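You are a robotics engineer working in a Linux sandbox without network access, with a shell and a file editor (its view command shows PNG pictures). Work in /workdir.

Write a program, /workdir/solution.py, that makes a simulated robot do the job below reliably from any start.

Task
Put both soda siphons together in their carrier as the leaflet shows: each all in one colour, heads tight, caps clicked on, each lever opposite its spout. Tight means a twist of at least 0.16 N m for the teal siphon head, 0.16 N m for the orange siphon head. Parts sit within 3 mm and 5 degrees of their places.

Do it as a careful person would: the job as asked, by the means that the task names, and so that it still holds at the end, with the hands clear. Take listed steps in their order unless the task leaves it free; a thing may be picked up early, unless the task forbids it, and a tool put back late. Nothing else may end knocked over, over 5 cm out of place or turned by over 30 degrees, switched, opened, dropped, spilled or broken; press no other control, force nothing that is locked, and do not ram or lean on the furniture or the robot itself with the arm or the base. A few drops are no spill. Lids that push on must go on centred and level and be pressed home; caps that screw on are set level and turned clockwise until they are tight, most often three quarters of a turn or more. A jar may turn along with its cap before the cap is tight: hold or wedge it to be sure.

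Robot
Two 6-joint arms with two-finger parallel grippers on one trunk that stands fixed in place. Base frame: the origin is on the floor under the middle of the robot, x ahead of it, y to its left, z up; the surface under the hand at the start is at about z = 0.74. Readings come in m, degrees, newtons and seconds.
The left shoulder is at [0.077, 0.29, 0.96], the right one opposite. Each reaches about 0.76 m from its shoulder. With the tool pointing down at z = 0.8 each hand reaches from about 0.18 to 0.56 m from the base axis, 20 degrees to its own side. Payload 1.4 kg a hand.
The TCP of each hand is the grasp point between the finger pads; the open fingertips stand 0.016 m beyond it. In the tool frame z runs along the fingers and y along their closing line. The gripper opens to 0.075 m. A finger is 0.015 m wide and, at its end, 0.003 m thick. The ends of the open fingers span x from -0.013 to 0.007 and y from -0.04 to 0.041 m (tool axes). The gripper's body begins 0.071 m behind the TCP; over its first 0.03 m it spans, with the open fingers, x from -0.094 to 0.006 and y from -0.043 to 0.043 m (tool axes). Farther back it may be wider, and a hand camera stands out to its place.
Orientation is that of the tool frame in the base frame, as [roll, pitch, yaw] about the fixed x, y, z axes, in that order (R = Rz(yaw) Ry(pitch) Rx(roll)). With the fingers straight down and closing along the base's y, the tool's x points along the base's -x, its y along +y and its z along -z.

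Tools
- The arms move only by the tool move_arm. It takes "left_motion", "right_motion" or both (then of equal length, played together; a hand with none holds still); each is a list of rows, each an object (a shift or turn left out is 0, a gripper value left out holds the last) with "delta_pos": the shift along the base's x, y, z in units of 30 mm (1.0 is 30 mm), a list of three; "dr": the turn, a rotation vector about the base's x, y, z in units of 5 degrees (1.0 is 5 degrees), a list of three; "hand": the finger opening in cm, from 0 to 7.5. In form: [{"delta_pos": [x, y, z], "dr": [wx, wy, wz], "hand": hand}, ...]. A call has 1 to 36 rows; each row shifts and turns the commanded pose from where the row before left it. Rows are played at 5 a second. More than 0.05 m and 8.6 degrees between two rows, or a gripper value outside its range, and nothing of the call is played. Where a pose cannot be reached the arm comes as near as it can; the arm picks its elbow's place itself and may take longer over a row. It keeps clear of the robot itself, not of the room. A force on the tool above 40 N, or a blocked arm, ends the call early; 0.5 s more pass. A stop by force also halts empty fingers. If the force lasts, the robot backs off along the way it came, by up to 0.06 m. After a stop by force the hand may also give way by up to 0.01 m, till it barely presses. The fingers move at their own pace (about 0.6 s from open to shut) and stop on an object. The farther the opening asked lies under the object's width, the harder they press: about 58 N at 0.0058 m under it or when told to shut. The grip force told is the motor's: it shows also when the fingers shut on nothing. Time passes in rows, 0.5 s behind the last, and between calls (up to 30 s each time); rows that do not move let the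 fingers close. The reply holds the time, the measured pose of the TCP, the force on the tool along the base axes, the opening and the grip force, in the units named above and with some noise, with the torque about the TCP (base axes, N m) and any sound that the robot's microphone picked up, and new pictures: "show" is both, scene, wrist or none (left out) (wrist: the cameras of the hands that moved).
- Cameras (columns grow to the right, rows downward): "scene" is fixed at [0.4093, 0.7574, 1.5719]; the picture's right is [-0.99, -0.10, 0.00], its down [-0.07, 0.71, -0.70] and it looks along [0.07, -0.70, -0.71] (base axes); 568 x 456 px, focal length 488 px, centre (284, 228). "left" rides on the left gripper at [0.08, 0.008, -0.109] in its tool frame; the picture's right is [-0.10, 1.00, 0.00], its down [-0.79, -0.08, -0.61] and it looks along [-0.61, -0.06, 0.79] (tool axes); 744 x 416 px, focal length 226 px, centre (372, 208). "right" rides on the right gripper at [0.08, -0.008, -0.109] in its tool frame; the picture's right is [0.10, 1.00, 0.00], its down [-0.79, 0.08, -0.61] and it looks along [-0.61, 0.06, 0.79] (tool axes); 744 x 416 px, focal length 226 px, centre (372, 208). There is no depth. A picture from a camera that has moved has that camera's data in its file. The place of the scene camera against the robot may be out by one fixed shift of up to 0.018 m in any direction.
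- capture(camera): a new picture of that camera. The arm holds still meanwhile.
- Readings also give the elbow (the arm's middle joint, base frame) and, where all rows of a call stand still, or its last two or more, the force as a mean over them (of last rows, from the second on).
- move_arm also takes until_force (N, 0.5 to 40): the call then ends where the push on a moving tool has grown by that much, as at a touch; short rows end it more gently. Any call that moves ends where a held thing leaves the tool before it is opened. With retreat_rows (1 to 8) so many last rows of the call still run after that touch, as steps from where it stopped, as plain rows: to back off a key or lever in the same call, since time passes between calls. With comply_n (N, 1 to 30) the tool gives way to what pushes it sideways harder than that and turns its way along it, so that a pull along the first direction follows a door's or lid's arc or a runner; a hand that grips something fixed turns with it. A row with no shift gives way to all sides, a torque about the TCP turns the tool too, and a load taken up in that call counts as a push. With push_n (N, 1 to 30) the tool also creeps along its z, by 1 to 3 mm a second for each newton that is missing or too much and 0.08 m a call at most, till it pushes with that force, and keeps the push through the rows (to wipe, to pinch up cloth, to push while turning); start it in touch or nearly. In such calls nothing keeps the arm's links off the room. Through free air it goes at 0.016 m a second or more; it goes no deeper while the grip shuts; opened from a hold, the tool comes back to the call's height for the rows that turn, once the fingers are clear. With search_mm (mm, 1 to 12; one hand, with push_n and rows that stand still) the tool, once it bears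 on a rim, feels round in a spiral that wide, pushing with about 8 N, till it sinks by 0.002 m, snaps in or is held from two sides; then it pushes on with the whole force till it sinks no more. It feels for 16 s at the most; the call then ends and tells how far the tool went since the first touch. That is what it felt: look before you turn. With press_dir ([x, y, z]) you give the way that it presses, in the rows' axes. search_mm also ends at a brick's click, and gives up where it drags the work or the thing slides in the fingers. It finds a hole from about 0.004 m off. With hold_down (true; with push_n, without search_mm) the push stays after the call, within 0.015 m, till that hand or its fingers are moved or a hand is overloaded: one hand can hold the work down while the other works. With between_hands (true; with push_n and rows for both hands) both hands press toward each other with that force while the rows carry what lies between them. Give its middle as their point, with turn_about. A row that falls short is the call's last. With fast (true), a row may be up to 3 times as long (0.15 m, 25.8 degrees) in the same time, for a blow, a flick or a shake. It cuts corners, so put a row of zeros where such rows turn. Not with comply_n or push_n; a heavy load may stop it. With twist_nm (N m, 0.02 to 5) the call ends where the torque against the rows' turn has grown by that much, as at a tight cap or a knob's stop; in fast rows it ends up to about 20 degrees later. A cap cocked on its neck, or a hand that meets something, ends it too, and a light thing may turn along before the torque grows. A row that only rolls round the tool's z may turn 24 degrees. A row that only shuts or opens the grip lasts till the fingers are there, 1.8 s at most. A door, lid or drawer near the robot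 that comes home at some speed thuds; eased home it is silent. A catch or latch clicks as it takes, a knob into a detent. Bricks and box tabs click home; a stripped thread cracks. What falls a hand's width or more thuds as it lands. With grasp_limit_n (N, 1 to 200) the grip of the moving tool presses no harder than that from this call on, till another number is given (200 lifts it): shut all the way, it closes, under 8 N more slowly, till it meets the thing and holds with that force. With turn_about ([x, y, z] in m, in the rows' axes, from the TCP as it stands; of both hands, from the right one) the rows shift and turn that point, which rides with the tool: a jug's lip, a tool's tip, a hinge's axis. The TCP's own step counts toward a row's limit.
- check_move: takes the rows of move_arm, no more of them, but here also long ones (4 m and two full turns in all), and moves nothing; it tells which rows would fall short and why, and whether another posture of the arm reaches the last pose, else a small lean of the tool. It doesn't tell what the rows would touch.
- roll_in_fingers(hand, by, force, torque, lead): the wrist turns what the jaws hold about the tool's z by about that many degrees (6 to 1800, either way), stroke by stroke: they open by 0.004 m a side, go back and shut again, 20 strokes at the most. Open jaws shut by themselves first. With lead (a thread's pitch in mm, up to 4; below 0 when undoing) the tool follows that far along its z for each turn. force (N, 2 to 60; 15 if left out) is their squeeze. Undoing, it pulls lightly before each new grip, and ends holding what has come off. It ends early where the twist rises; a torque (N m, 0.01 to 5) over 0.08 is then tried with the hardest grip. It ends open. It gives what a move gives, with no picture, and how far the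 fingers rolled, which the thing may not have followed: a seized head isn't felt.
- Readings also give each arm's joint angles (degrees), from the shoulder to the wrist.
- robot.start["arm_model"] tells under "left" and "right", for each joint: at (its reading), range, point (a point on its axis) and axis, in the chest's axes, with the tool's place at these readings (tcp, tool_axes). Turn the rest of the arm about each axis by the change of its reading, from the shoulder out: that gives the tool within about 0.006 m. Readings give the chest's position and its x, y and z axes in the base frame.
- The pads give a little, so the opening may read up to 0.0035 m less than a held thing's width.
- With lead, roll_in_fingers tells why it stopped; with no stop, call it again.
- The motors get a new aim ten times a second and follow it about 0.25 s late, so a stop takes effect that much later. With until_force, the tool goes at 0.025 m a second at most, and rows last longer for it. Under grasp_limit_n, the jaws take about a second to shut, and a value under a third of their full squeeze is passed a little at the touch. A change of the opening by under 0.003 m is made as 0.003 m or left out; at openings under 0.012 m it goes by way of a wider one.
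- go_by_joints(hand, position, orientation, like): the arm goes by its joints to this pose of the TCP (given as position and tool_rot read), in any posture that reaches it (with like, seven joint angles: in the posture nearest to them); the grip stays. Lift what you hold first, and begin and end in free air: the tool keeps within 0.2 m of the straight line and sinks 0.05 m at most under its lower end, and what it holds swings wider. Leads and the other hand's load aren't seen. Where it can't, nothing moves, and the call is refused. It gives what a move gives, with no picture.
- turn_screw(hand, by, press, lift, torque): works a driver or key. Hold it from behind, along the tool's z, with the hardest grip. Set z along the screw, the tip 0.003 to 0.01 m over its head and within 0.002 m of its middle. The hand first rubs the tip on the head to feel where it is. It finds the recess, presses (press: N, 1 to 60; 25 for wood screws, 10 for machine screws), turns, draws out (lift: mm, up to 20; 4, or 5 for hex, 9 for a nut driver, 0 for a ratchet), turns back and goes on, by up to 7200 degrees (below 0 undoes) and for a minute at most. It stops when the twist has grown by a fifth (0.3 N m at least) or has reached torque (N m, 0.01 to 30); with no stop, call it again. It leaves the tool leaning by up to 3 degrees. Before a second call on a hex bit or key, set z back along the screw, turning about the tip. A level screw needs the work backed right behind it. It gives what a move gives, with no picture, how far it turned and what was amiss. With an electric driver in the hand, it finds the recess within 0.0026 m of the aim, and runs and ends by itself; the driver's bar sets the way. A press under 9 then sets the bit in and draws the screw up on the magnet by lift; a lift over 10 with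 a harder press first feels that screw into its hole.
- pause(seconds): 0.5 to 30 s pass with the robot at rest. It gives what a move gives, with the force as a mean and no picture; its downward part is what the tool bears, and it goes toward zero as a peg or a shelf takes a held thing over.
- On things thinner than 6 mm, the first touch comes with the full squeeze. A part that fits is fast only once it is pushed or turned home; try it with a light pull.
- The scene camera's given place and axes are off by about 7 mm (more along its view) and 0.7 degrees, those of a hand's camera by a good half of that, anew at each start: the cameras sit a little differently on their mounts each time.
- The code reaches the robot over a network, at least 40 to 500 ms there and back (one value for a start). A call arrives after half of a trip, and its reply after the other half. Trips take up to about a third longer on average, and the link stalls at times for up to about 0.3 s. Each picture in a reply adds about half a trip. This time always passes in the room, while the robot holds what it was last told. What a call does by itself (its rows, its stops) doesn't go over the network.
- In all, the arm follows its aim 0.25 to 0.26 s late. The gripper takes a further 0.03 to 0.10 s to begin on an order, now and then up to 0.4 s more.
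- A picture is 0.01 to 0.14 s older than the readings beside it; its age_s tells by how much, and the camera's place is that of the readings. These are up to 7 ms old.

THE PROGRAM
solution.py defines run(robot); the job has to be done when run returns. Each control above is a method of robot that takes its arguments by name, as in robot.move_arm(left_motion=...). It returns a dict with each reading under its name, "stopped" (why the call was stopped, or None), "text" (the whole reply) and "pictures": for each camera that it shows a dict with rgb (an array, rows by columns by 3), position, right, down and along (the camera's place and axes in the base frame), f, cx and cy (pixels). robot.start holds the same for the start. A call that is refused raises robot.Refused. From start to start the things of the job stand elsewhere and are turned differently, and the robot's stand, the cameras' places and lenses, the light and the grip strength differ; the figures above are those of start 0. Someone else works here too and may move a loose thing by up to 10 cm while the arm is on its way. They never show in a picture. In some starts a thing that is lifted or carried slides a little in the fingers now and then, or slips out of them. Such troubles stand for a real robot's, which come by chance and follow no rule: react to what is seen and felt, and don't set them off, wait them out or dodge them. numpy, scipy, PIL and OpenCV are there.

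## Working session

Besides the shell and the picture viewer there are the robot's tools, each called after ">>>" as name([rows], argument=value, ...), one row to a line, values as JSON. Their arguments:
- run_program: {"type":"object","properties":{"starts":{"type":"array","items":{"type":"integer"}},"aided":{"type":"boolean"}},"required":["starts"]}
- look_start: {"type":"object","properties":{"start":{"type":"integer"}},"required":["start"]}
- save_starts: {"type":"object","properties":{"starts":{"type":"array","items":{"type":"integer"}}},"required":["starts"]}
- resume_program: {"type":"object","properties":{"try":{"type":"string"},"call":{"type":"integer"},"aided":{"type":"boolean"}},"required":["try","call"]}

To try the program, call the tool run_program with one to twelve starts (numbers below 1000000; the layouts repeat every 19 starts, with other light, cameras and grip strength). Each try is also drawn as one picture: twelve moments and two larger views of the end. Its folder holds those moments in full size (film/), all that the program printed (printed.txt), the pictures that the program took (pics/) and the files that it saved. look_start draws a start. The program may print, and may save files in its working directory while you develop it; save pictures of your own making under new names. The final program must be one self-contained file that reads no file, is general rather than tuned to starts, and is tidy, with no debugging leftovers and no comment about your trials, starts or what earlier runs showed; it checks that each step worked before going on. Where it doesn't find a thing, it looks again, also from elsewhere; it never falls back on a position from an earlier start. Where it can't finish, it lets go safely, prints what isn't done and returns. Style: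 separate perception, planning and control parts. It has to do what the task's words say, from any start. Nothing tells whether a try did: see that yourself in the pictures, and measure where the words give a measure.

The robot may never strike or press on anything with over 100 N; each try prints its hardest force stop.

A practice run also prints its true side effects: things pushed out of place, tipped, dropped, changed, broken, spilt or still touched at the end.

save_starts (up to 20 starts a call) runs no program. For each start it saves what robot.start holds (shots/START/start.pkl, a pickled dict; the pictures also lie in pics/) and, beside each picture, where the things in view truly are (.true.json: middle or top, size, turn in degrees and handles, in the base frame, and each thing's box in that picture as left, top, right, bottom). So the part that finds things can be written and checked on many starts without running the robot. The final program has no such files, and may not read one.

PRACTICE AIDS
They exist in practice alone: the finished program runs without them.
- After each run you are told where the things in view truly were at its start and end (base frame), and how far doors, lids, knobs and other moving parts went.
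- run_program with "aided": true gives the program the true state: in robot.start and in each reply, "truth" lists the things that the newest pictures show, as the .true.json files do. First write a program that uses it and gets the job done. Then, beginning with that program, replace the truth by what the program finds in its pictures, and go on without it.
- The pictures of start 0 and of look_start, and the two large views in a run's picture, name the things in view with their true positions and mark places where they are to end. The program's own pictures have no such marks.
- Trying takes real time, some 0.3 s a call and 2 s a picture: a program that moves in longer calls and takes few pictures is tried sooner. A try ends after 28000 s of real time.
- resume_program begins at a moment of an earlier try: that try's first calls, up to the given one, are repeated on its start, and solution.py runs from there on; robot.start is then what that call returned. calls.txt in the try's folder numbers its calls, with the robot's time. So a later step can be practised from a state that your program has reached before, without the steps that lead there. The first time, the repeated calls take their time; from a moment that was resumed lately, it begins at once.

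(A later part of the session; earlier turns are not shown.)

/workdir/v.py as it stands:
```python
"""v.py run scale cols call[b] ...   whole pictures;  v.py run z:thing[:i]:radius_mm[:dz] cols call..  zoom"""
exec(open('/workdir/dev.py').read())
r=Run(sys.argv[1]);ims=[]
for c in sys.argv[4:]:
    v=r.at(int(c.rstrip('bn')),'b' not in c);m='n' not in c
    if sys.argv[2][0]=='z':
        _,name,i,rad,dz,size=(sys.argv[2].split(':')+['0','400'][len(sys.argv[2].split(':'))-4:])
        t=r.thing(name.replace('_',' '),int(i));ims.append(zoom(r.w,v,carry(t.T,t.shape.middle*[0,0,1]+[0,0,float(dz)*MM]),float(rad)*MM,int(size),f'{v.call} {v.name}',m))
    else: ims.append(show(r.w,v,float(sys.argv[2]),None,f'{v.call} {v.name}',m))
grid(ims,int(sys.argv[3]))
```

```bash
cd /workdir && sed -n '1,/look right cam 1.3mm 0.29deg/p' runs/036_start215/log.txt | grep -v " run " | cut -c1-200 | head -50; python3 v.py 036_start215 1 2 37 39 58 26
```

```text
   0    0.0 BEGIN 08:32:00 /workdir/runs/036_start215 layout 6
   0    0.0 STEP survey
   0    0.0   survey 
   1    0.0     look scene cam 0.0mm 0.00deg 
   1    0.0     find wood carrier ['0.46/0'] [ 0.5  -0.13  0.74]
   1    0.0     find teal bottle ['0.44/0'] [0.5  0.14 0.74]
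   1    0.0     find orange bottle ['0.43/0'] [0.27 0.16 0.74]
   1    0.0     find brown stand ['0.62/0'] [ 0.38 -0.34  0.74]
   2    0.0     look left cam 7.9mm 5.08deg wcarrier:314/96^32.6 tbottle:94/99^30.5 obottle:287/99^22.6 bstand:302/99^38.6 wtube:199/98^33.8 wtube:211/98^38.0
   3    0.0     look right cam 11.3mm 2.52deg wcarrier:299/95^19.2 tbottle:225/99^21.1 obottle:188/99^20.1 bstand:176/99^20.7 wtube:96/96^18.4 wtube:75/99^19.6
   5    7.3     look left cam 6.7mm 1.43deg wcarrier:213/95^7.1 tbottle:142/99^5.6 obottle:159/99^4.4
   7   11.8     look left cam 2.5mm 0.21deg wcarrier:432/96^2.5 tbottle:121/99^2.0 bstand:231/99^3.0 wtube:162/99^2.9 wtube:166/98^3.2
   9   14.9     look left cam 2.0mm 0.17deg wcarrier:714/97^3.0 tbottle:252/99^2.8 bstand:147/95^3.0
  11   19.2     look left cam 1.3mm 0.52deg tbottle:245/99^3.1
  13   23.4     look left cam 0.0mm 0.00deg 
  13   23.4     park left
  16   31.8     look right cam 1.3mm 0.40deg wcarrier:453/96^3.9 tbottle:50/99^4.6 bstand:174/97^2.6 wtube:88/98^1.2
  18   36.4     look right cam 1.0mm 0.58deg wcarrier:557/96^3.5 tbottle:229/98^3.3 obottle:444/98^3.2 bstand:230/99^2.9 wtube:211/98^2.0 wtube:239/98^2.5
  20   39.7     look right cam 1.1mm 0.42deg wcarrier:525/99^1.4 tbottle:323/98^2.5
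  22   43.8     look right cam 1.6mm 0.36deg wcarrier:319/99^3.9
  24   48.0     look right cam 1.1mm 0.17deg wcarrier:195/96^1.4 bstand:207/99 wtube:112/99 wtube:108/98
  24   48.0     park right
  26   52.2     look scene cam 0.6mm 0.02deg wcarrier:524/98 tbottle:226/99 obottle:275/99 bstand:211/99 wtube:112/98 wtube:108/99
  26   52.2     look scene cam 4.7mm 0.30deg wcarrier:402/98 tbottle:140/99 obottle:260/97 bstand:212/99^1.1 wtube:108/99 wtube:87/99^1.1
  26   52.2     look left cam 0.6mm 0.46deg wcarrier:314/96^2.5 tbottle:99/99^3.0 obottle:286/99^2.0 bstand:303/99^2.5 wtube:197/98^2.1 wtube:209/98^2.3
  26   52.2     look right cam 3.0mm 0.36deg wcarrier:302/95^4.2 tbottle:214/98^4.2 obottle:191/99^3.4 bstand:180/99^3.8 wtube:94/95^3.6 wtube:72/98^3.7
  26   52.2     look left cam 3.7mm 0.98deg wcarrier:213/95^5.8 tbottle:139/99^3.1 obottle:149/99^2.1
  26   52.2     look left cam 1.9mm 0.27deg wcarrier:431/96 tbottle:123/99 bstand:233/99^1.9 wtube:162/99^1.8 wtube:165/99^2.2
  26   52.2     look left cam 1.3mm 0.13deg wcarrier:714/97^1.7 tbottle:252/99^1.6 bstand:146/95^1.9
  26   52.2     look left cam 1.1mm 0.68deg tbottle:238/99^3.5
  26   52.2     look left cam 0.0mm 0.00deg 
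  26   52.2     look right cam 3.0mm 0.64deg wcarrier:449/96^3.1 tbottle:54/99^2.9 obottle:34/94^2.9 bstand:172/96^2.4 wtube:86/98^2.2
  26   52.2     look right cam 2.0mm 0.56deg wcarrier:557/96^2.0 tbottle:219/98^1.6 obottle:418/98^2.2 bstand:229/99^1.3 wtube:215/99 wtube:238/99^1.0
  26   52.2     look right cam 1.2mm 0.32deg wcarrier:526/99^1.2 tbottle:323/98^1.5
  26   52.2     look right cam 1.3mm 0.29deg wcarrier:319/99^2.5
```

View /workdir/v/a.png

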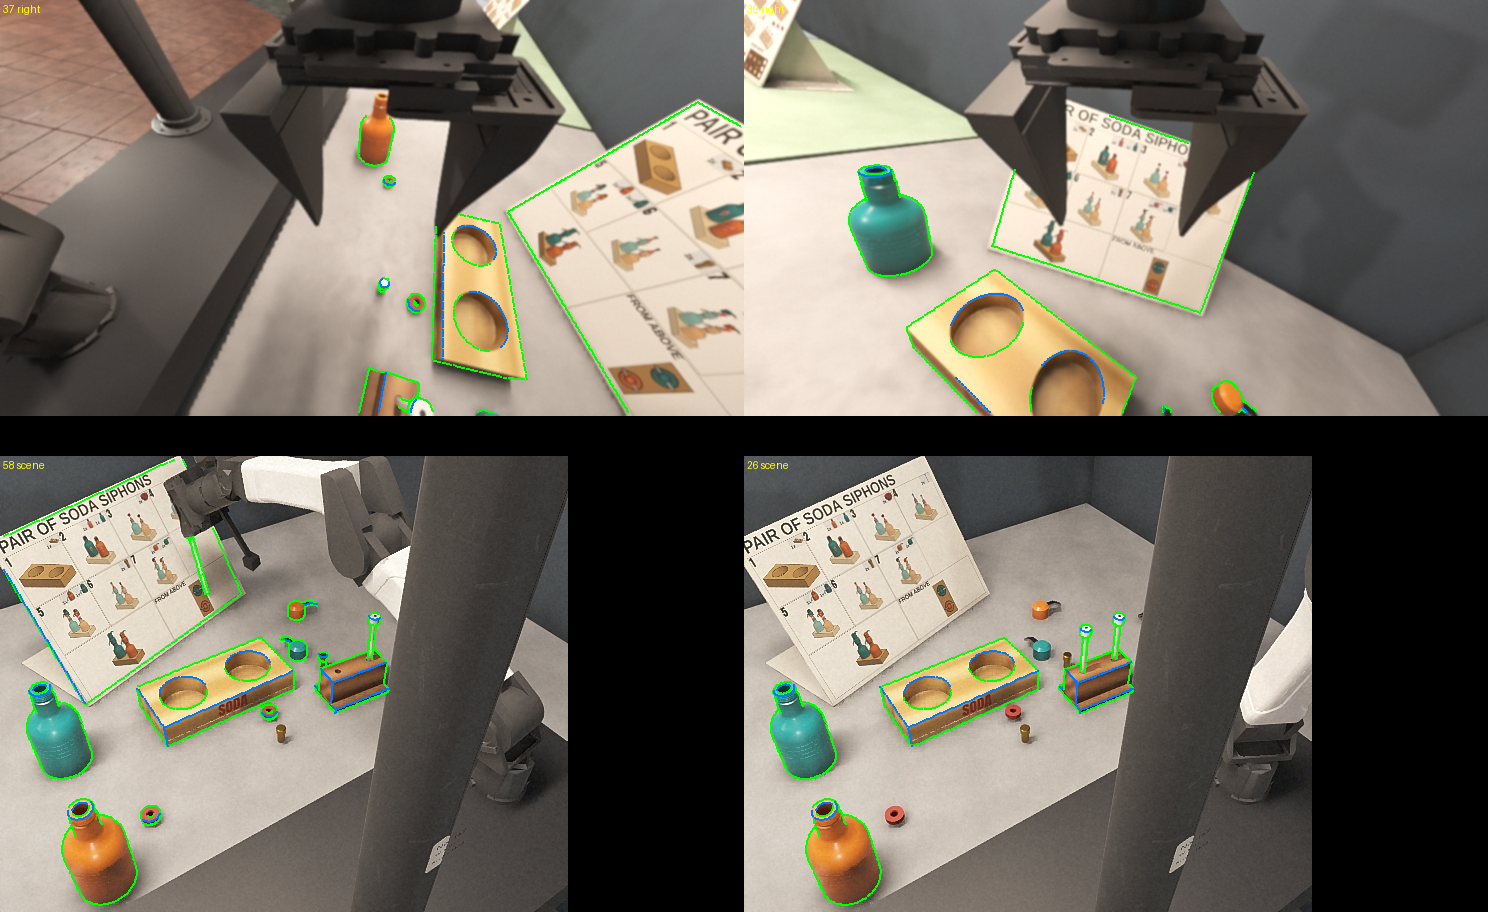

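```bash
cd /workdir && ls && wc -l src/*.py && cat src/find.py
```

```text
__pycache__
a.txt
b.txt
build.py
dev.json
dev.py
e1.py
e10.py
e11.py
e12.py
e13.py
e14.py
e15.py
e2.py
e3.py
e4.py
e5.py
e6.py
e7.py
e8.py
e9.py
ed1.py
ed10.py
ed11.py
ed12.py
ed13.py
ed14.py
ed15.py
ed16.py
ed17.py
ed18.py
ed19.py
ed2.py
ed20.py
ed21.py
ed22.py
ed23.py
ed24.py
ed25.py
ed26.py
ed26b.py
ed27.py
ed28.py
ed29.py
ed3.py
ed30.py
ed31.py
ed32.py
ed4.py
ed5.py
ed6.py
ed7.py
ed8.py
ed9.py
fitshape.py
g.py
l.py
lint.py
log.pkl
log.txt
mont.py
old
pics
ps.log
pulses.pkl
refit.py
reg.py
runs
shots
solution.py
src
src_ed28
start0
sub.py
t1.py
t10.py
t11.py
t12.py
t13.py
t14.py
t15.py
t16.py
t17.py
t18.py
t19.py
t2.py
t20.py
t21.py
t22.py
t23.py
t24.py
t25.py
t26.py
t27.py
t28.py
t29.py
t3.py
t30.py
t31.py
t32.py
t33.py
t34.py
t35.py
t36.py
t37.py
t38.py
t39.py
t4.py
t40.py
t41.py
t42.py
t43.py
t44.py
t45.py
t46.py
t47.py
t48.py
t49.py
t5.py
t50.py
t51.py
t52.py
t53.py
t54.py
t55.py
t56.py
t57.py
t58.py
t59.py
t6.py
t60.py
t61.py
t62.py
t63.py
t64.py
t65.py
t66.py
t67.py
t68.py
t69.py
t7.py
t70.py
t71.py
t72.py
t73.py
t74.py
t75.py
t76.py
t77.py
t78.py
t79.py
t8.py
t80.py
t81.py
t82.py
t83.py
t84.py
t85.py
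t86.py
t87.py
t88.py
t89.py
t9.py
t90.py
t91.py
t92.pkl
t92.py
t93.py
t94.py
v
v.py
views0.pkl
   208 src/control.py
   184 src/debug.py
   218 src/find.py
   185 src/geometry.py
   752 src/job.py
    69 src/parts.py
   495 src/plan.py
   139 src/shapes.py
   185 src/view.py
   457 src/world.py
  2892 total
# ======================================================================================
# Perception: finding things
# ======================================================================================

TABLE_X, TABLE_WIDTH = (0.17, 0.95), 1.33
HIGHLIGHT = cv2.getStructuringElement(cv2.MORPH_ELLIPSE, (27, 27))  # gaps in a glossy thing's colour, at the scale of matching


class Finder:
    """Looks for things on the table in some views, wherever nothing else is known to be."""
    CLEAR_SPIN, NUDGES = 15, np.arange(-3.75, 4, 0.5) * DEG

    def __init__(self, world, views):
        self.world, self.views = world, views
        for view in views:
            view.T = view.camera.T

    def uncovered(self, view, thing):
        """255 where the picture shows neither the robot nor another known thing."""
        cover = view.robot_cover.copy()
        for other in self.world.things:
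            if other.rides_on(thing) and other.colour not in GREYS:
                cover[view.masks[other.colour] > 127] = 255
            elif other in self.world.known() and other not in (thing, self.world.leaflet):
                view.paint(cover, other.shape.solids, other.T)
        return 255 - cv2.dilate(cover, np.ones((3, 3), np.uint8))

    @staticmethod
    def match(view, free, thing, T, slack):
        """Slides the silhouette up to `slack` pixels over its colour: the best score, the share in view, the slide."""
        pixels, depths = view.project(carry(T, thing.shape.skin[::7]))
        if not view.shows(pixels, depths).any() or depths.min() < 0.03:
            return 0.0, 0.0, np.zeros(2)
        extent = np.ptp(pixels, axis=0)
        scale = min(3.0, 44 / extent.max())
        corner, size = pixels.min(0) - 6 / scale, (extent * scale).astype(int) + 13
        inside = np.zeros(size[::-1], np.uint8)
        view.paint(inside, [s for s in thing.shape.solids if s.colour == thing.colour], T, corner, scale, 1)
        ring = cv2.dilate(inside, np.ones((7, 7), np.uint8)) - inside
        pad = int(slack * scale) + 1
        warp = np.column_stack([np.eye(2) * scale, (0.5 - corner) * scale - 0.5 + pad])
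        mask, free = (cv2.warpAffine(image, warp, tuple(size + 2 * pad)) / np.float32(255) for image in (view.masks[thing.colour], free))
        mask = (mask + cv2.morphologyEx(mask, cv2.MORPH_CLOSE, HIGHLIGHT) * 3) / 4
        seen = cv2.matchTemplate(free, inside.astype(np.float32), cv2.TM_CCORR)
        scores = cv2.matchTemplate(mask * free, (2.0 * inside - 0.8 * ring).astype(np.float32), cv2.TM_CCORR) - seen
        best, area = np.unravel_index(scores.argmax(), scores.shape), max(1, inside.sum())
        weight = min(1.0, math.sqrt(area) / scale / 20)
        return weight * scores[best] / area, weight * seen[best] / area, (np.array(best[::-1]) - pad) / scale

    def possible(self, view, point):
        leaflet = self.world.leaflet
        back = inverse(leaflet.T)
        return (TABLE_X[0] < point[0] < TABLE_X[1] and -0.06 < point[1] - self.world.table_edge < TABLE_WIDTH
                and not (leaflet.found and leaflet.shape.hides(carry(back, [point]), carry(back, view.T[:3, 3]))[0]))

    def guesses(self, view, free, thing, near):
        """For each patch of the thing's colour and each way to rest, the poses that fit the patch best."""
        patches = cv2.morphologyEx((view.masks[thing.colour] & free > 127).astype(np.uint8), cv2.MORPH_CLOSE, np.ones((3, 3), np.uint8))
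        _, _, stats, middles = cv2.connectedComponentsWithStats(patches)
        for (_, _, width, height, area), pixel in zip(stats[1:], middles[1:]):
            for lean, spins in RESTS[thing.kind][:None if thing.upset else 1]:
                rest = resting(thing.shape, lean, spins[0] if spins else 0)
                spot = view.at_height(pixel, carry(rest, thing.shape.middle)[2])
                span = np.ptp(thing.shape.solids[0].skin, axis=0).mean() * view.f / view.project(spot)[1]
                if area < max(8, 0.1 * span ** 2) or not self.possible(view, spot) or near and norm(spot[:2] - near[0][:2]) > near[1]:
                    continue
                trials = []
                for yaw in range(0, 360, 15) if spins else range(0, 180, 6) if thing.kind in ('carrier', 'stand') else [0]:
                    T = shift(*spot[:2]) @ turn('z', yaw * DEG) @ rest
                    score, _, slide = self.match(view, free, thing, T, max(width, height, span) / 2)
                    trials.append((score, pose(view.at_height(pixel + slide, spot[2]) - spot) @ T))
                trials.sort(key=lambda trial: -trial[0])
                yield from (T for score, T in trials[:4] if score > 0.03)

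    def agreement(self, frees, thing, T):
        """How well all the views bear out a pose, from -1 to 1."""
        results = [self.match(view, free, thing, T, 1.5 + 2 * MM * view.f / norm(T[:3, 3] - view.T[:3, 3]))
                   for view, free in zip(self.views, frees)]
        return sum(result[0] for result in results) / (0.3 + sum(result[1] for result in results))

    def candidates(self, thing, near):
        """Poses on the table that differ in place or in how the axis points, the best supported first: each with its agreement and its view."""
        frees = [self.uncovered(view, thing) for view in self.views]
        guesses = [(T, self.agreement(frees, thing, T), view) for view, free in zip(self.views, frees) for T in self.guesses(view, free, thing, near)]
        chosen = []
        for guess in sorted(guesses, key=lambda guess: -guess[1]):
            if all(angle_between(guess[0][:3, 2], T[:3, 2]) > 12 * DEG or norm((guess[0] - T)[:2, 3]) > 0.015 for T, _, _ in chosen):
                chosen.append(guess)
        return [guess for guess in chosen[:16] if guess[1] > 0.6 * chosen[0][1]]

    def streaks(self, tube, near):
        """The same for a lying tube. It has the table's colour, but shows as a light streak where the views are laid flat on the table."""
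        cell, leaflet, total, weights = 2 * MM, self.world.leaflet, 0, 1
        grid = np.stack(np.broadcast_arrays(np.arange(*TABLE_X, cell)[:, None], self.world.table_edge + np.arange(0, TABLE_WIDTH, cell),
                                            TABLE + 6 * MM), -1)
        for view in self.views:
            free, (pixels, depths) = self.uncovered(view, tube), view.project(grid)
            view.paint(free, leaflet.shape.solids, about(leaflet.middle, np.diag([1.15, 1.15, 1.15, 1])) @ leaflet.T, value=0)
            seen = view.shows(pixels, depths) * (sample(free, pixels) > 127) * np.minimum(cell * view.f / np.maximum(depths, 0.02), 1)
            lighter = cv2.morphologyEx(sample(view.light, pixels), cv2.MORPH_TOPHAT, cv2.getStructuringElement(cv2.MORPH_ELLIPSE, (11, 11)))
            total, weights = total + seen * np.minimum(lighter / 20, 1), weights + seen
        behind, aside, _ = np.moveaxis(carry(inverse(leaflet.T), grid), -1, 0)
        allowed = (grid[..., 0] > TABLE_X[0] + 0.05) & ((behind < -0.02) | (abs(aside) > LEAFLET[1] * MM))
        if near:
            allowed &= norm((grid - near[0])[..., :2], axis=2) < near[1] + tube.shape.radius
        offsets, best = (np.indices((75, 75)) - 37) * cell, []
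        for yaw in np.arange(0, 180, 3) * DEG:
            lengthwise, across = abs(np.tensordot(turn('z', -yaw)[:2, :2], offsets, 1))
            core, flanks = ((lengthwise < tube.shape.middle[2]) & (abs(across - middle) < 3 * MM) for middle in (0, 13 * MM))
            scores = cv2.filter2D(total / weights, -1, core / core.sum() - flanks / flanks.sum()) * allowed
            best.append((scores.max(), yaw, *grid.reshape(-1, 3)[scores.argmax(), :2]))
        score, yaw, x, y = max(best)
        rest = resting(tube.shape, RESTS['tube'][0][0])
        return [(shift(x, y) @ turn('z', yaw + flip) @ shift(slide) @ rest, score - 0.12, self.views[-1])
                for slide in np.array([0, 7, -7, 14, -14, 21, -21]) * MM for flip in (0, math.pi)]

    def place(self, thing, T, view):
        turns = (0.2 if thing.kind == 'tube' else 1) * np.array([2 * DEG, 8 * DEG])
        spread = six((6 * MM, 6 * MM, 0), (0, 0, turns[1])) + (abs(T[2, 2]) < 0.5) * six(0.2 * MM, turns[0])
        thing.reset(T, spread, Thing.SLIDES, camera=view.camera)

    def trial(self, thing, T, view):
        """The share of the thing's edges that the views show once it is fitted from this pose."""
        belief, edges = self.world.belief, np.array([0.0, 10.0])
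        x, P = belief.x.copy(), belief.P.copy()
        self.place(thing, T, view)
        views = sorted(self.views, key=lambda other: norm(T[:3, 3] - other.T[:3, 3]) / other.f)[:4]
        for other in views:
            self.world.fit(other, [thing])
        for other in views:
            for sighting in self.world.fit(other, [thing]).values():
                edges += sighting.outline.spacing * np.array([np.sum(sighting.clear / (1 + (sighting.misses / 0.7) ** 2)), len(sighting.outline)])
        belief.x, belief.P, thing.found = x, P, False
        for other in views:
            other.T = other.camera.T
        return edges[0] / edges[1]

    def find(self, thing, near=None):
        """Puts a thing where the views show it. If they only hint at a place, that is returned; `near` is a point and a radius."""
        thing.found = False
        candidates = (self.streaks if thing.kind == 'tube' else self.candidates)(thing, near)
        good = [(self.with_spin(thing, T), view) for T, agreement, view in candidates if agreement > (0.15 if thing.kind == 'pin' else 0.25)]
        if good:
            small = thing.upset or thing.shape.radius < 0.06
            self.place(thing, *(max(good, key=lambda guess: self.trial(thing, *guess)) if small and len(good) > 1 else good[0]))
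        return [carry(T, thing.shape.middle) for T, agreement, _ in candidates[:not good] if agreement > 0.05]

    def spin_scores(self, thing, T, spins):
        """How well the spout or lever lies on edges in the pictures at each of these turns about the axis, and at nudges from it."""
        metal, body = Shape(thing.shape.solids[1:]), Shape(thing.shape.solids[:1])
        others = [(other.shape, other.T, 0) for other in self.world.known() if other is not thing]
        scores, offsets, poses = np.zeros((len(spins), len(self.NUDGES))), np.arange(-7, 7.1, 0.5), T @ turn('z', spins)
        for view in self.views:
            outlines = [Outline(view, metal, spun, 50) for spun in poses]
            drop_hidden(view, outlines, [(body, T, 0), *others, *view.robot_bodies])
            for row, outline, spun in zip(scores, outlines, poses):
                outline.keep(outline.rim | (thing.kind == 'cap'))
                if len(outline):
                    moves = np.outer(outline.slopes(view, spun)[1] @ adjoint(T)[:, 5], self.NUDGES).clip(-5, 5)
                    places = np.stack(np.broadcast_arrays(2 * (moves - offsets[0]), np.arange(len(outline))[:, None]), -1)
                    row += outline.spacing * (sample(outline.ridges(view, offsets), places) - 0.2).sum(0)
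        return scores

    def spin_error(self, thing):
        """By how much a head or cap is turned about its own axis from where it is believed to be, and whether that shows clearly."""
        spins = np.arange(-176, 180, 8) * DEG
        scores, errors = self.spin_scores(thing, thing.T, spins).ravel(), np.add.outer(spins, self.NUDGES).ravel()
        merits = scores - np.minimum((errors / (2 * DEG)) ** 2, self.CLEAR_SPIN) - abs(errors)
        weights = np.exp((merits - merits.max()) / 3) * (abs(errors - errors[merits.argmax()]) < 10 * DEG)
        error = np.average(errors, weights=weights)
        return error, scores[merits.argmax()] > self.CLEAR_SPIN and np.average((errors - error) ** 2, weights=weights) < (0.7 * DEG) ** 2

    def with_spin(self, thing, T):
        """Completes a pose that was found by colour alone; of two ways round, a fixture keeps the nearer."""
        if thing.kind in ('carrier', 'stand'):
            return T @ turn('z', math.pi * (T[:3, 0] @ thing.T[:3, 0] < 0))
        if thing.kind in ROUND:
            return T
        spins = np.arange(0, 360, 8) * DEG
        if abs(T[2, 2]) < 0.5:
            lean = angle_between(T[:3, 2], UP) / DEG
            spins = np.array(min(RESTS[thing.kind], key=lambda rest: abs(rest[0] - lean))[1]) * DEG
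            T = T @ turn('z', math.pi - heading(T[2, :2] * [1, -1]))
        return T @ turn('z', spins[self.spin_scores(thing, T, spins).max(1).argmax()])

    def leaflet_pose(self):
        """The pose at which the leaflet's rim has light paper inside and something darker outside."""
        width, height, lean = LEAFLET
        t = np.linspace(0.03, 0.97, 10)[:, None]
        corners = np.array([(0, -width / 2, 0), (0, -width / 2, height), (0, width / 2, height), (0, width / 2, 0)]) * MM
        sides = list(zip(corners, np.roll(corners, -1, 0)))
        rim = np.vstack([a + t * (b - a) for a, b in sides])
        outward = np.repeat([unit(np.cross(b - a, (-1, 0, 0))) for a, b in sides], len(t), 0)
        best, spans = np.array([0.75, 0, 0]), np.array([0.2, 0.5, 40 * DEG])
        for step in (0.02, 0.008, 0.003):
            trials = best + np.array(list(itertools.product(*(np.arange(-s, s + 1e-6, d) for s, d in zip(spans, np.array([1, 1, 4]) * step)))))
            poses = shift(trials[:, 0], trials[:, 1], TABLE) @ turn('z', trials[:, 2]) @ turn('y', lean * DEG)
            scores = np.zeros(len(trials))
            for view in self.views:
                light = cv2.GaussianBlur(view.light, (0, 0), 1.5)
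                (inner, depths), (outer, _) = (view.project(carry(poses, rim + sign * step * outward)) for sign in (-0.7, 0.7))
                clear = view.shows(inner, depths) & view.shows(outer, depths) & (sample(view.robot_cover, outer) == 0)
                inner, outer = sample(light, inner), sample(light, outer)
                scores += (clear * (inner > 110) * (np.clip((inner - outer) / 35, -1, 1) - 0.3)).sum(1) - 0.3 * (clear * (inner <= 110)).sum(1)
            best, spans = trials[scores.argmax()], np.array([2, 2, 8]) * step
        return shift(best[0], best[1], TABLE) @ turn('z', best[2])

    def table_edge(self):
        """The y at which the light table gives way to the dark wall, or None if that isn't in view."""
        ys, xs = np.arange(-0.95, -0.4, 0.004), np.arange(0.26, 0.85, 0.02)
        scores = np.zeros(len(ys))
        for view in self.views:
            strips = np.stack(np.broadcast_arrays(xs, np.append(ys + 0.015, ys - 0.015)[:, None], TABLE), -1)
            pixels, depths = view.project(strips)
            clear = np.logical_and(*np.split(view.shows(pixels, depths) & (sample(view.robot_cover, pixels) == 0), 2))
            inner, outer = np.split(sample(view.rgb, pixels).mean(-1), 2)
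            scores += (clear * np.clip((inner - outer) / (inner + 1), -0.4, 0.4)).sum(1) / (0.2 + abs(view.T[1, 3] + 0.6))
        return ys[scores.argmax()] if scores.max() > 3 else None
```

```bash
cd /workdir && sed -n 1,420p src/job.py
```

```text
# ======================================================================================
# Control: moving through free air and looking about
# ======================================================================================

# Tool poses of the left hand that overlook the table from a safe height: x, y, bearing, tilt, roll.
LOOKOUTS = [(0.35, 0.25, -10, 6, 70), (0.37, 0.12, -30, 8, -15), (0.48, 0.14, -10, 30, 10), (0.48, 0.4, -5, 30, -20), (0.34, 0.35, 15, 6, -60)]


class Scout:
    """Both arms and all cameras, working on the estimate of the world."""

    def __init__(self, robot):
        self.robot, self.world = robot, World(robot.start)
        self.arms = {hand: Arm(robot, self.world, hand) for hand in self.world.hands.values()}

    def go(self, hand, goal, gap=None):
        """Takes a hand to a posture if there is a free way."""
        route = find_route(self.world, hand, goal, max(hand.gap, gap or 0))
        if route is not None and (gap is not None or span(hand.reading, goal) > 0.02):
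            self.arms[hand].follow_route(route, gap)
        return route is not None

    def park(self, hand):
        return self.go(hand, parking_posture(self.world, hand))

    def travel(self, hand, postures, gap=None):
        """Takes a hand to the first of these postures; the other hand makes way for all of them."""
        other, widest = self.world.other(hand), max(hand.gap, gap or 0)
        if not np.isfinite(postures).all():
            return False
        crowded = min(clearance(hand, postures, widest, other.bodies()) - clearance(hand, postures, widest, [])) < -0.01
        return not crowded and self.go(hand, postures[0], gap) or self.park(other) and self.go(hand, postures[0], gap)

    def watch(self, hand, points, **wishes):
        """Takes a hand's camera to where it sees the points."""
        goal = find_viewpoint(self.world, hand, points, **wishes)
        return goal is not None and self.go(hand, goal)

    def look(self, name, with_fingers=False):
        picture = self.robot.capture(camera=name)['pictures'][name]
        return self.world.take_in(self.world.view_of(name, picture), with_fingers)

    def find(self, things, views, near=None):
        """Seeks in so many of the latest views those of the things that are unknown or were missed.

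        Returns the points where one of them may be, though the views don't settle it.
        """
        world = self.world
        finder, new, hints = Finder(world, world.views[-views:]), [], []
        for thing in [thing for thing in things if thing.missed or not thing.found]:
            hints += finder.find(thing, near)
            new += [thing] * thing.found
        for tube in world.tubes:
            if world.stand in new and not tube.found and not tube.upset:
                tube.reset(world.stand.T @ tube.berths[0][1], six((0.3 * MM, 0.3 * MM, 0), (DEG, DEG, 0)), Thing.SNUG, world.stand)
        for rider in [thing for thing in world.known() if any(support in new for support in thing.supports())]:
            rider.missed = False
        for view in finder.views if new else []:
            world.fit(view, new)
        return hints

    def tour(self, hand, wanted, scatter=0.0):
        """Looks over the hand's half of the table, seeking the wanted things in each picture."""
        sign = 1 if hand.side == 'left' else -1
        for k, lookout in enumerate(LOOKOUTS):
            x, y, bearing, tilt, roll = self.world.chance.normal(lookout, scatter * np.array([0.03, 0.06, 15, 6, 15]))
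            goal = hand.readings_for(tool_pose((x, sign * y, 0.99 + 0.03 * scatter), sign * bearing * DEG, tilt * DEG, sign * roll * DEG))
            if (np.isfinite(strain(goal)) and clearance(hand, goal[None], 0.075, obstacles_for(self.world, hand))[0] > 0.015
                    and self.travel(hand, goal[None], (0.075, 0.03)[k % 2])):
                self.look(hand.side, with_fingers=not scatter)
                for hint in self.find(wanted, 3)[:scatter > 0]:
                    self.glance(hint, nearest=0.22, least_drop=40 * DEG)
                    self.find(wanted, 2)
                if not scatter:
                    self.world.table_edge = Finder(self.world, self.world.views).table_edge() or self.world.table_edge
                elif all(thing.found for thing in wanted):
                    return
        self.park(hand)

    def survey(self):
        """Finds the big things first and learns the arms' errors from them, then finds the small ones."""
        world = self.world
        big = [world.carrier, *world.bottles, world.stand]
        for name in ('scene', *world.hands):
            self.look(name, with_fingers=True)
            world.table_edge = Finder(world, world.views).table_edge() or world.table_edge
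            self.find(big, 3)
        for hand in self.arms:
            self.tour(hand, big)
        self.look('scene')
        self.find(big, World.MEMORY)
        world.go_over()
        world.leaflet.reset(Finder(world, world.views).leaflet_pose(), np.zeros(6), Thing.SLIDES)
        wanted = [thing for thing in world.things if thing.kind != 'tube']
        self.find(wanted, World.MEMORY)
        for hand in self.arms:
            if not all(thing.found for thing in wanted):
                self.tour(hand, wanted, scatter=1.0)

    def empty_hands(self, point):
        """The hands that hold nothing, the one whose arm stands nearer to a point first."""
        return sorted((hand for hand in self.arms if self.world.load_of(hand) is None), key=lambda hand: norm(point - hand.foot.T[:3, 3]))

    def glance(self, point, **wishes):
        """Looks at a point from somewhere new, with an empty hand's camera if one can get there."""
        for hand in self.empty_hands(point):
            if self.watch(hand, np.array([point]), varied=True, **wishes):
                return self.look(hand.side)
        return self.look('scene')

    def check_spin(self, thing, views, least=0.0):
        """Turns a head or cap to where its spout or lever shows in the latest views, if it is off by `least` or more.

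        Views from its side tell little and are left out. Returns whether the others show it clearly.
        """
        telling = [view for view in self.world.views[-views:] if abs(unit(view.camera.T[:3, 3] - thing.middle) @ thing.T[:3, 1]) < 0.75]
        error, clear = Finder(self.world, telling).spin_error(thing)
        thing.put(thing.T @ turn('z', error * (abs(error) >= least)), thing.parent)
        return clear

    def read_spin(self, thing):
        self.look('scene')
        for views in (2, 3, 4):
            self.glance(carry(thing.T, thing.shape.solids[-1].skin.mean(0)), least_drop=50 * DEG)
            if self.check_spin(thing, views):
                break

    def shows_in(self, part, support, seat, cameras):
        """Whether a part can be seen at about a seat in its support."""
        top = carry(seat, part.shape.skin.max(0) * UP)
        part.reset(seat, np.zeros(6), Thing.LOOSE if part.kind in ('bottle', 'seal') else Thing.SNUG, support)
        part.loosen(six((0.7 * MM, 0.7 * MM, 1.5 * MM), DEG), pose(top))
        sightings = [self.look(name).get(part) for name in cameras]
        for _ in range(2):
            if not any(sighting and sighting.proves for sighting in sightings):
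                sightings.append(self.glance(top).get(part))
        part.missed = not any(sighting and sighting.proves for sighting in sightings)
        return not part.missed

    def search(self, thing):
        """Seeks a thing that is unknown or was missed: in the holes nearby, around its last place, then all over the table."""
        world, last, hints = self.world, thing.middle, []
        for support, place in [(thing.parent, inverse(thing.parent.T) @ thing.T)] if thing.supports() else thing.berths:
            if support in world.known() and norm((support.T @ place)[:2, 3] - last[:2]) < 0.06:
                if self.shows_in(thing, support, support.T @ place, ()):
                    return None if thing.kind in ROUND else self.read_spin(thing)
                thing.lose()
        for name in ('scene', *world.hands):
            self.look(name)
        for looks in range(3, 8) if thing.found or thing.upset else ():
            if looks > 3:
                self.glance(hints[0] if hints and looks % 2 else last, nearest=0.25, least_drop=40 * DEG)
            hints = self.find([thing], looks, near=(last, 0.14 + 0.04 * (looks - 3)))
            if thing.found:
                break
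            thing.upset = True
        for hand in self.empty_hands(last) * 2:
            if not thing.found:
                self.tour(hand, [thing], scatter=1.0)
        thing.upset |= thing.found
        if thing.found and thing.kind in HANDLING and thing.kind != 'bottle':
            self.look_closer(thing)
        if not thing.found:
            raise Setback(f'the {thing.name} is nowhere to be seen')

    def look_closer(self, part):
        """Finds a small part anew from nearby; from afar, its ways to rest look much alike."""
        point, part.found = part.middle, False
        for drop in (25 * DEG, 50 * DEG):
            self.glance(point, least_drop=drop)
        self.find([part], 5, near=(point, 0.05))

    def review(self, things):
        """Searches for those of the things that are in doubt, each after what it stands on."""
        for thing in things:
            for each in (*thing.supports()[::-1], thing):
                if (each.missed or not each.found) and each.parent not in self.arms:
                    self.search(each)


# ======================================================================================
# Control: taking things and putting them down
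# ======================================================================================

# For each kind of part: the grip's force in N, how much that may squash it, and how high it is lifted.
HANDLING = {'bottle': (40, 5 * MM, 0.063), 'seal': (1.5, 9 * MM, 0.04), 'tube': (20, 5 * MM, 0.075),
            'head': (40, 5 * MM, 0.045), 'pin': (25, 5 * MM, 0.04), 'cap': (25, 5 * MM, 0.04)}


class Handler(Scout):
    """Moves loose parts."""

    def hover(self, hand, tool, rise, gap=None):
        """Takes a hand to straight above a pose."""
        self.arms[hand].reset_command()
        if not self.travel(hand, hand.readings_for(shift(z=[rise, 0]) @ tool), gap):
            raise Setback(f'the {hand.name} finds no free way')
        self.arms[hand].clear_height = tool[2, 3] + rise

    def rise(self, hand):
        """Lifts a hand straight up from among the things, as far as it reaches. An empty finger that snags is drawn back first."""
        arm = self.arms[hand]
        heights = np.linspace(arm.clear_height - hand.T[2, 3], 0, 12)
        reached = np.isfinite(strain(hand.readings_for(shift(z=heights) @ hand.T), DEG))
        if reached.any() and heights[reached][0] > 5 * MM:
            low, high = hand.T, shift(z=heights[reached][0]) @ hand.T
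            arm.glide(high)
            if high[2, 3] - hand.T[2, 3] > 0.014 and not arm.shut:
                for tool in (shift(z=3 * MM) @ low, shift(z=3 * MM) @ low @ shift(z=-0.035), high @ shift(z=-0.035)):
                    arm.glide(tool)

    def check_sight(self, hand, *things):
        """Looks with a hand's camera, and makes sure that the things are still where they are believed."""
        self.arms[hand].check_grip()
        for load in self.world.loads():
            load.shake(3 if load.missed else 0.3)
        self.look(hand.side)
        for thing in things:
            if thing.missed:
                raise Setback(f"the {thing.name} isn't where it was")

    def approach(self, part, leg):
        """Brings the fingers to a part. Returns False if it turns out to lie too far from where the leg was planned."""
        hand, arm = leg.hand, self.arms[leg.hand]
        grasp = inverse(part.T) @ leg.tool

        def target(height=0.0):
            return shift(z=height) @ off_table(part.T @ grasp, leg.gap)

        self.hover(hand, leg.tool, leg.rise, leg.gap)
        for thing in (part, *part.supports()):
            thing.shake()
        self.check_sight(hand, part, *part.supports())
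        if (abs(mismatch(leg.tool, part.T @ grasp)) > six(0.01, 8 * DEG)).any():
            return False
        arm.trim(shift(z=leg.rise) @ part.T @ grasp, six((3 * MM, 3 * MM, 12 * MM), 4 * DEG), pulses=5)
        delicate = leg.makeshift or hand.reading[2] < Arm.STRETCHED
        arm.glide(target(0.012 if delicate else 0.005))
        self.check_sight(hand)
        arm.trim(target(), six(MM, 2 * DEG))
        if delicate:
            part.shake()
            self.check_sight(hand, part)
            arm.trim(target(), six(MM, 2.5 * DEG), pulses=6)
        return (abs(mismatch(hand.T, target())) < six(4 * MM, 8 * DEG)).all()

    def take(self, part, leg):
        """Gets hold of a part and lifts it. The fingers centre it, and in a proper grasp they square it up."""
        hand, (force, squash, _) = leg.hand, HANDLING[part.kind]
        if not self.approach(part, leg):
            return self.rise(hand)
        for squeeze in ((7, 20) if part.kind == 'head' else (min(force, 7),)) if leg.makeshift else (force,):
            self.arms[hand].fingers(0, squeeze)
        if hand.gap < 2 * MM or not (leg.makeshift or -squash < hand.gap - leg.width < 2 * MM):
            part.lose()
            raise Setback(f'the fingers missed the {part.name}')
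        held = inverse(hand.T) @ part.T
        if leg.makeshift:
            held = shift(y=-(held @ leg.grasp)[1, 3]) @ held
        else:
            nearest = held[:3, 3] - (held[:3, 3] @ held[:3, 2]) * held[:3, 2]
            squaring = np.cross(held[:3, 2], held[:3, 2] * (1, 0, 1))
            held = shift(y=-nearest[1]) @ about(nearest, displacement(six(0, squaring))) @ held
            if part.kind == 'cap' and leg.firm:
                held = held @ turn('z', wrap((heading(held[1]) - FLATS[0]) * len(FLATS)) / len(FLATS))
        part.reset(hand.T @ held, np.zeros(6), Thing.IN_GRIP, hand)
        part.firm = leg.firm
        part.shake(3 if leg.makeshift else 1)
        if leg.makeshift:
            self.draw_in(hand, part)
        self.rise(hand)
        self.check_sight(hand, part)

    def draw_in(self, hand, part):
        """Draws a pinched part nearer, just above the table if there is room, so that it is easier to reach should it slip."""
        inward = unit((hand.foot.T[:3, 3] - part.middle) * (1, 1, 0))
        tools = pose(np.outer([0.01, 0.02, 0.03, 0.04], inward) + 0.007 * UP) @ hand.T
        obstacles = [(shape, T, margin + 0.008) for shape, T, margin in obstacles_for(self.world, hand)]
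        if (clearance(hand, hand.readings_for(tools), hand.gap, obstacles, part) > 2 * MM).all():
            self.arms[hand].glide(tools[-1], free=False)

    def release(self, hand, part, support, play):
        part.attach(support, play)
        self.arms[hand].fingers(hand.gap + OPENING)

    def set_down(self, part, leg):
        """Puts a held part on the table; one that has shifted out of sight is let go a little higher."""
        hand, arm = leg.hand, self.arms[leg.hand]

        def target(height=0.0):
            return shift(z=height) @ off_table(shift(z=MM) @ leg.place @ inverse(part.T) @ hand.T, hand.gap + OPENING)

        self.hover(hand, leg.tool, leg.rise)
        self.check_sight(hand)
        arm.glide(target(6 * MM), free=not part.missed)
        self.check_sight(hand)
        if not part.missed:
            arm.trim(target(), six((5 * MM, 5 * MM, 1.2 * MM), (1.5 * DEG, 1.5 * DEG, 4 * DEG)), part.middle, pulses=8)
        drop = carry(leg.place, part.shape.solids[0].skin)[:, 2].min() - TABLE
        landing = pose((part.middle - carry(leg.place, part.shape.middle)) * (1, 1, 0) - drop * UP) @ leg.place
        self.release(hand, part, None, Thing.SLIDES)
        part.reset(landing, 2 * Thing.SLIDES + (abs(landing[2, 2]) < 0.5) * six(0.2 * MM, DEG), Thing.SLIDES)
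        part.upset = True
        self.rise(hand)
        self.check_sight(hand, part)

    def put_aside(self, part):
        """Sets a held part down on a free spot of the table."""
        tables = table_poses(self.world, part)
        for drop in (0, 0.008, 0.02) if tables else ():
            leg = Transfer(self.world, part, shift(z=drop) @ np.concatenate(tables), (0, 0.045)).best_leg()
            if leg is not None:
                return self.set_down(part, leg)
        raise Setback(f'there is nowhere to put the {part.name} down')

    def rake(self, part, tube):
        """Draws a part along the table with the foot of a dip tube, and finds it again."""
        world = self.world
        self.review([tube])
        hand = self.bring(tube, lambda: rake_poses(*rake_line(world, part)), lambda: (HANDLING['tube'][2], 0.045))
        arm = self.arms[hand]
        for height in (0.012, 0.0):
            part.shake()
            self.check_sight(hand, tube, part)
            self.look('scene')
            start, end = rake_line(world, part)
            arm.trim(pose(start + height * UP - tube.T[:3, 3]) @ hand.T, six(1.5 * MM, 5 * DEG), tube.T[:3, 3], pulses=8)
        tools = pose(np.linspace(0, end - tube.T[:3, 3], 12)) @ hand.T
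        free = clearance(hand, hand.readings_for(tools), hand.gap, obstacles_for(world, hand, [part]), tube) > 2 * MM
        part.lose()
        for tool in tools[np.logical_and.accumulate(free)][-1:]:
            arm.glide(tool, step=0.005, free=False)
        arm.glide(pose(0.01 * unit(start - end) + 0.004 * UP) @ hand.T, free=False)
        self.rise(hand)
        self.search(part)
        self.put_aside(tube)
        self.look_closer(part)
        self.review([part])

    def take_anyhow(self, part):
        """Takes a part that lies awkwardly on the table, by whatever hold can be had; for want of a fair one, rakes it instead."""
        world, on_table = self.world, part.parent is None
        leg = any_take(world, part) if on_table else None
        tubes = [tube for tube in world.tubes if tube.parent not in world.bottles]
        if (leg is None or leg.shaky) and on_table and tubes and part.kind not in ('bottle', 'tube'):
            return self.rake(part, min(tubes, key=lambda tube: norm(tube.middle - part.middle)))
        if leg is None:
            part.missed = True
            raise Setback(f'no hand can get at the {part.name}')
        self.take(part, leg)

    def bring(self, part, goals, rises):
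        """Gets hold of a part so that it can go to one of the goals, and hovers with it over that one."""
        for _ in range(10):
            held = part.parent in self.arms
            if part.kind == 'cap' and not held and abs(part.T[2, 2]) > 0.5:
                self.read_spin(part)
            leg = next_leg(self.world, part, goals(), rises())
            if leg is None:
                (self.put_aside if held else self.take_anyhow)(part)
            elif not held:
                self.take(part, leg)
            elif not leg.at_goal:
                self.set_down(part, leg)
            else:
                self.hover(leg.hand, leg.tool, leg.rise)
                return leg.hand
        raise Setback(f'there is no way to bring the {part.name} to its place')

    def recover(self):
        """After a setback, makes sure of what the hands still hold, and lifts them from among the things."""
        next(iter(self.arms.values())).wait(1.5)
        for hand, arm in self.arms.items():
            with contextlib.suppress(Setback):
                arm.check_grip()
            if arm.shut and self.world.load_of(hand) is None:
                arm.fingers(max(arm.opening, hand.gap + 0.008))
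            with contextlib.suppress(Setback):
                self.rise(hand)


# ======================================================================================
# The job: fitting a part to its base
# ======================================================================================

ASKEW = 12 * DEG


class Joint:
    """How a part sits on its base: where, how deep in, how high above that it is clear, and how nearly it must be aimed."""

    def __init__(self, part, base, place, depth, rise, aim):
        self.part, self.base, self.place = part, base, place
        self.depth, self.rise, self.aim = depth * MM, rise * MM, aim * MM
        self.confirmed = False  # the part was seen in its seat
        self.fast = False  # it has clicked on, or its thread has taken: it must not be lifted again
        self.tries = 0
        part.berths.append((base, place))

    def made(self):
        part = self.part
        return self.fast or self.confirmed and part.found and part.parent is self.base and not part.missed and part.lean < ASKEW

    def goals(self):
        return self.base.T @ self.place @ turn('z', SPINS[:1 if self.part.kind == 'cap' else None])

    def rises(self):
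        """How high the part must be lifted from where it is, and from how high it comes down on its base."""
        return self.rise if self.part.parent is self.base else HANDLING[self.part.kind][2], self.rise

    def seat(self, height=0.0):
        """The part's pose at a height above its home; all but caps may keep the turn that they have."""
        T = self.base.T @ self.place
        spin = 0 if self.part.kind == 'cap' else heading((inverse(T) @ self.part.T)[:2, 0])
        return T @ turn('z', spin) @ shift(z=height)

    def tool(self, height):
        """The pose of the hand that holds the part there."""
        return self.seat(height) @ inverse(self.part.T) @ self.part.parent.T
```

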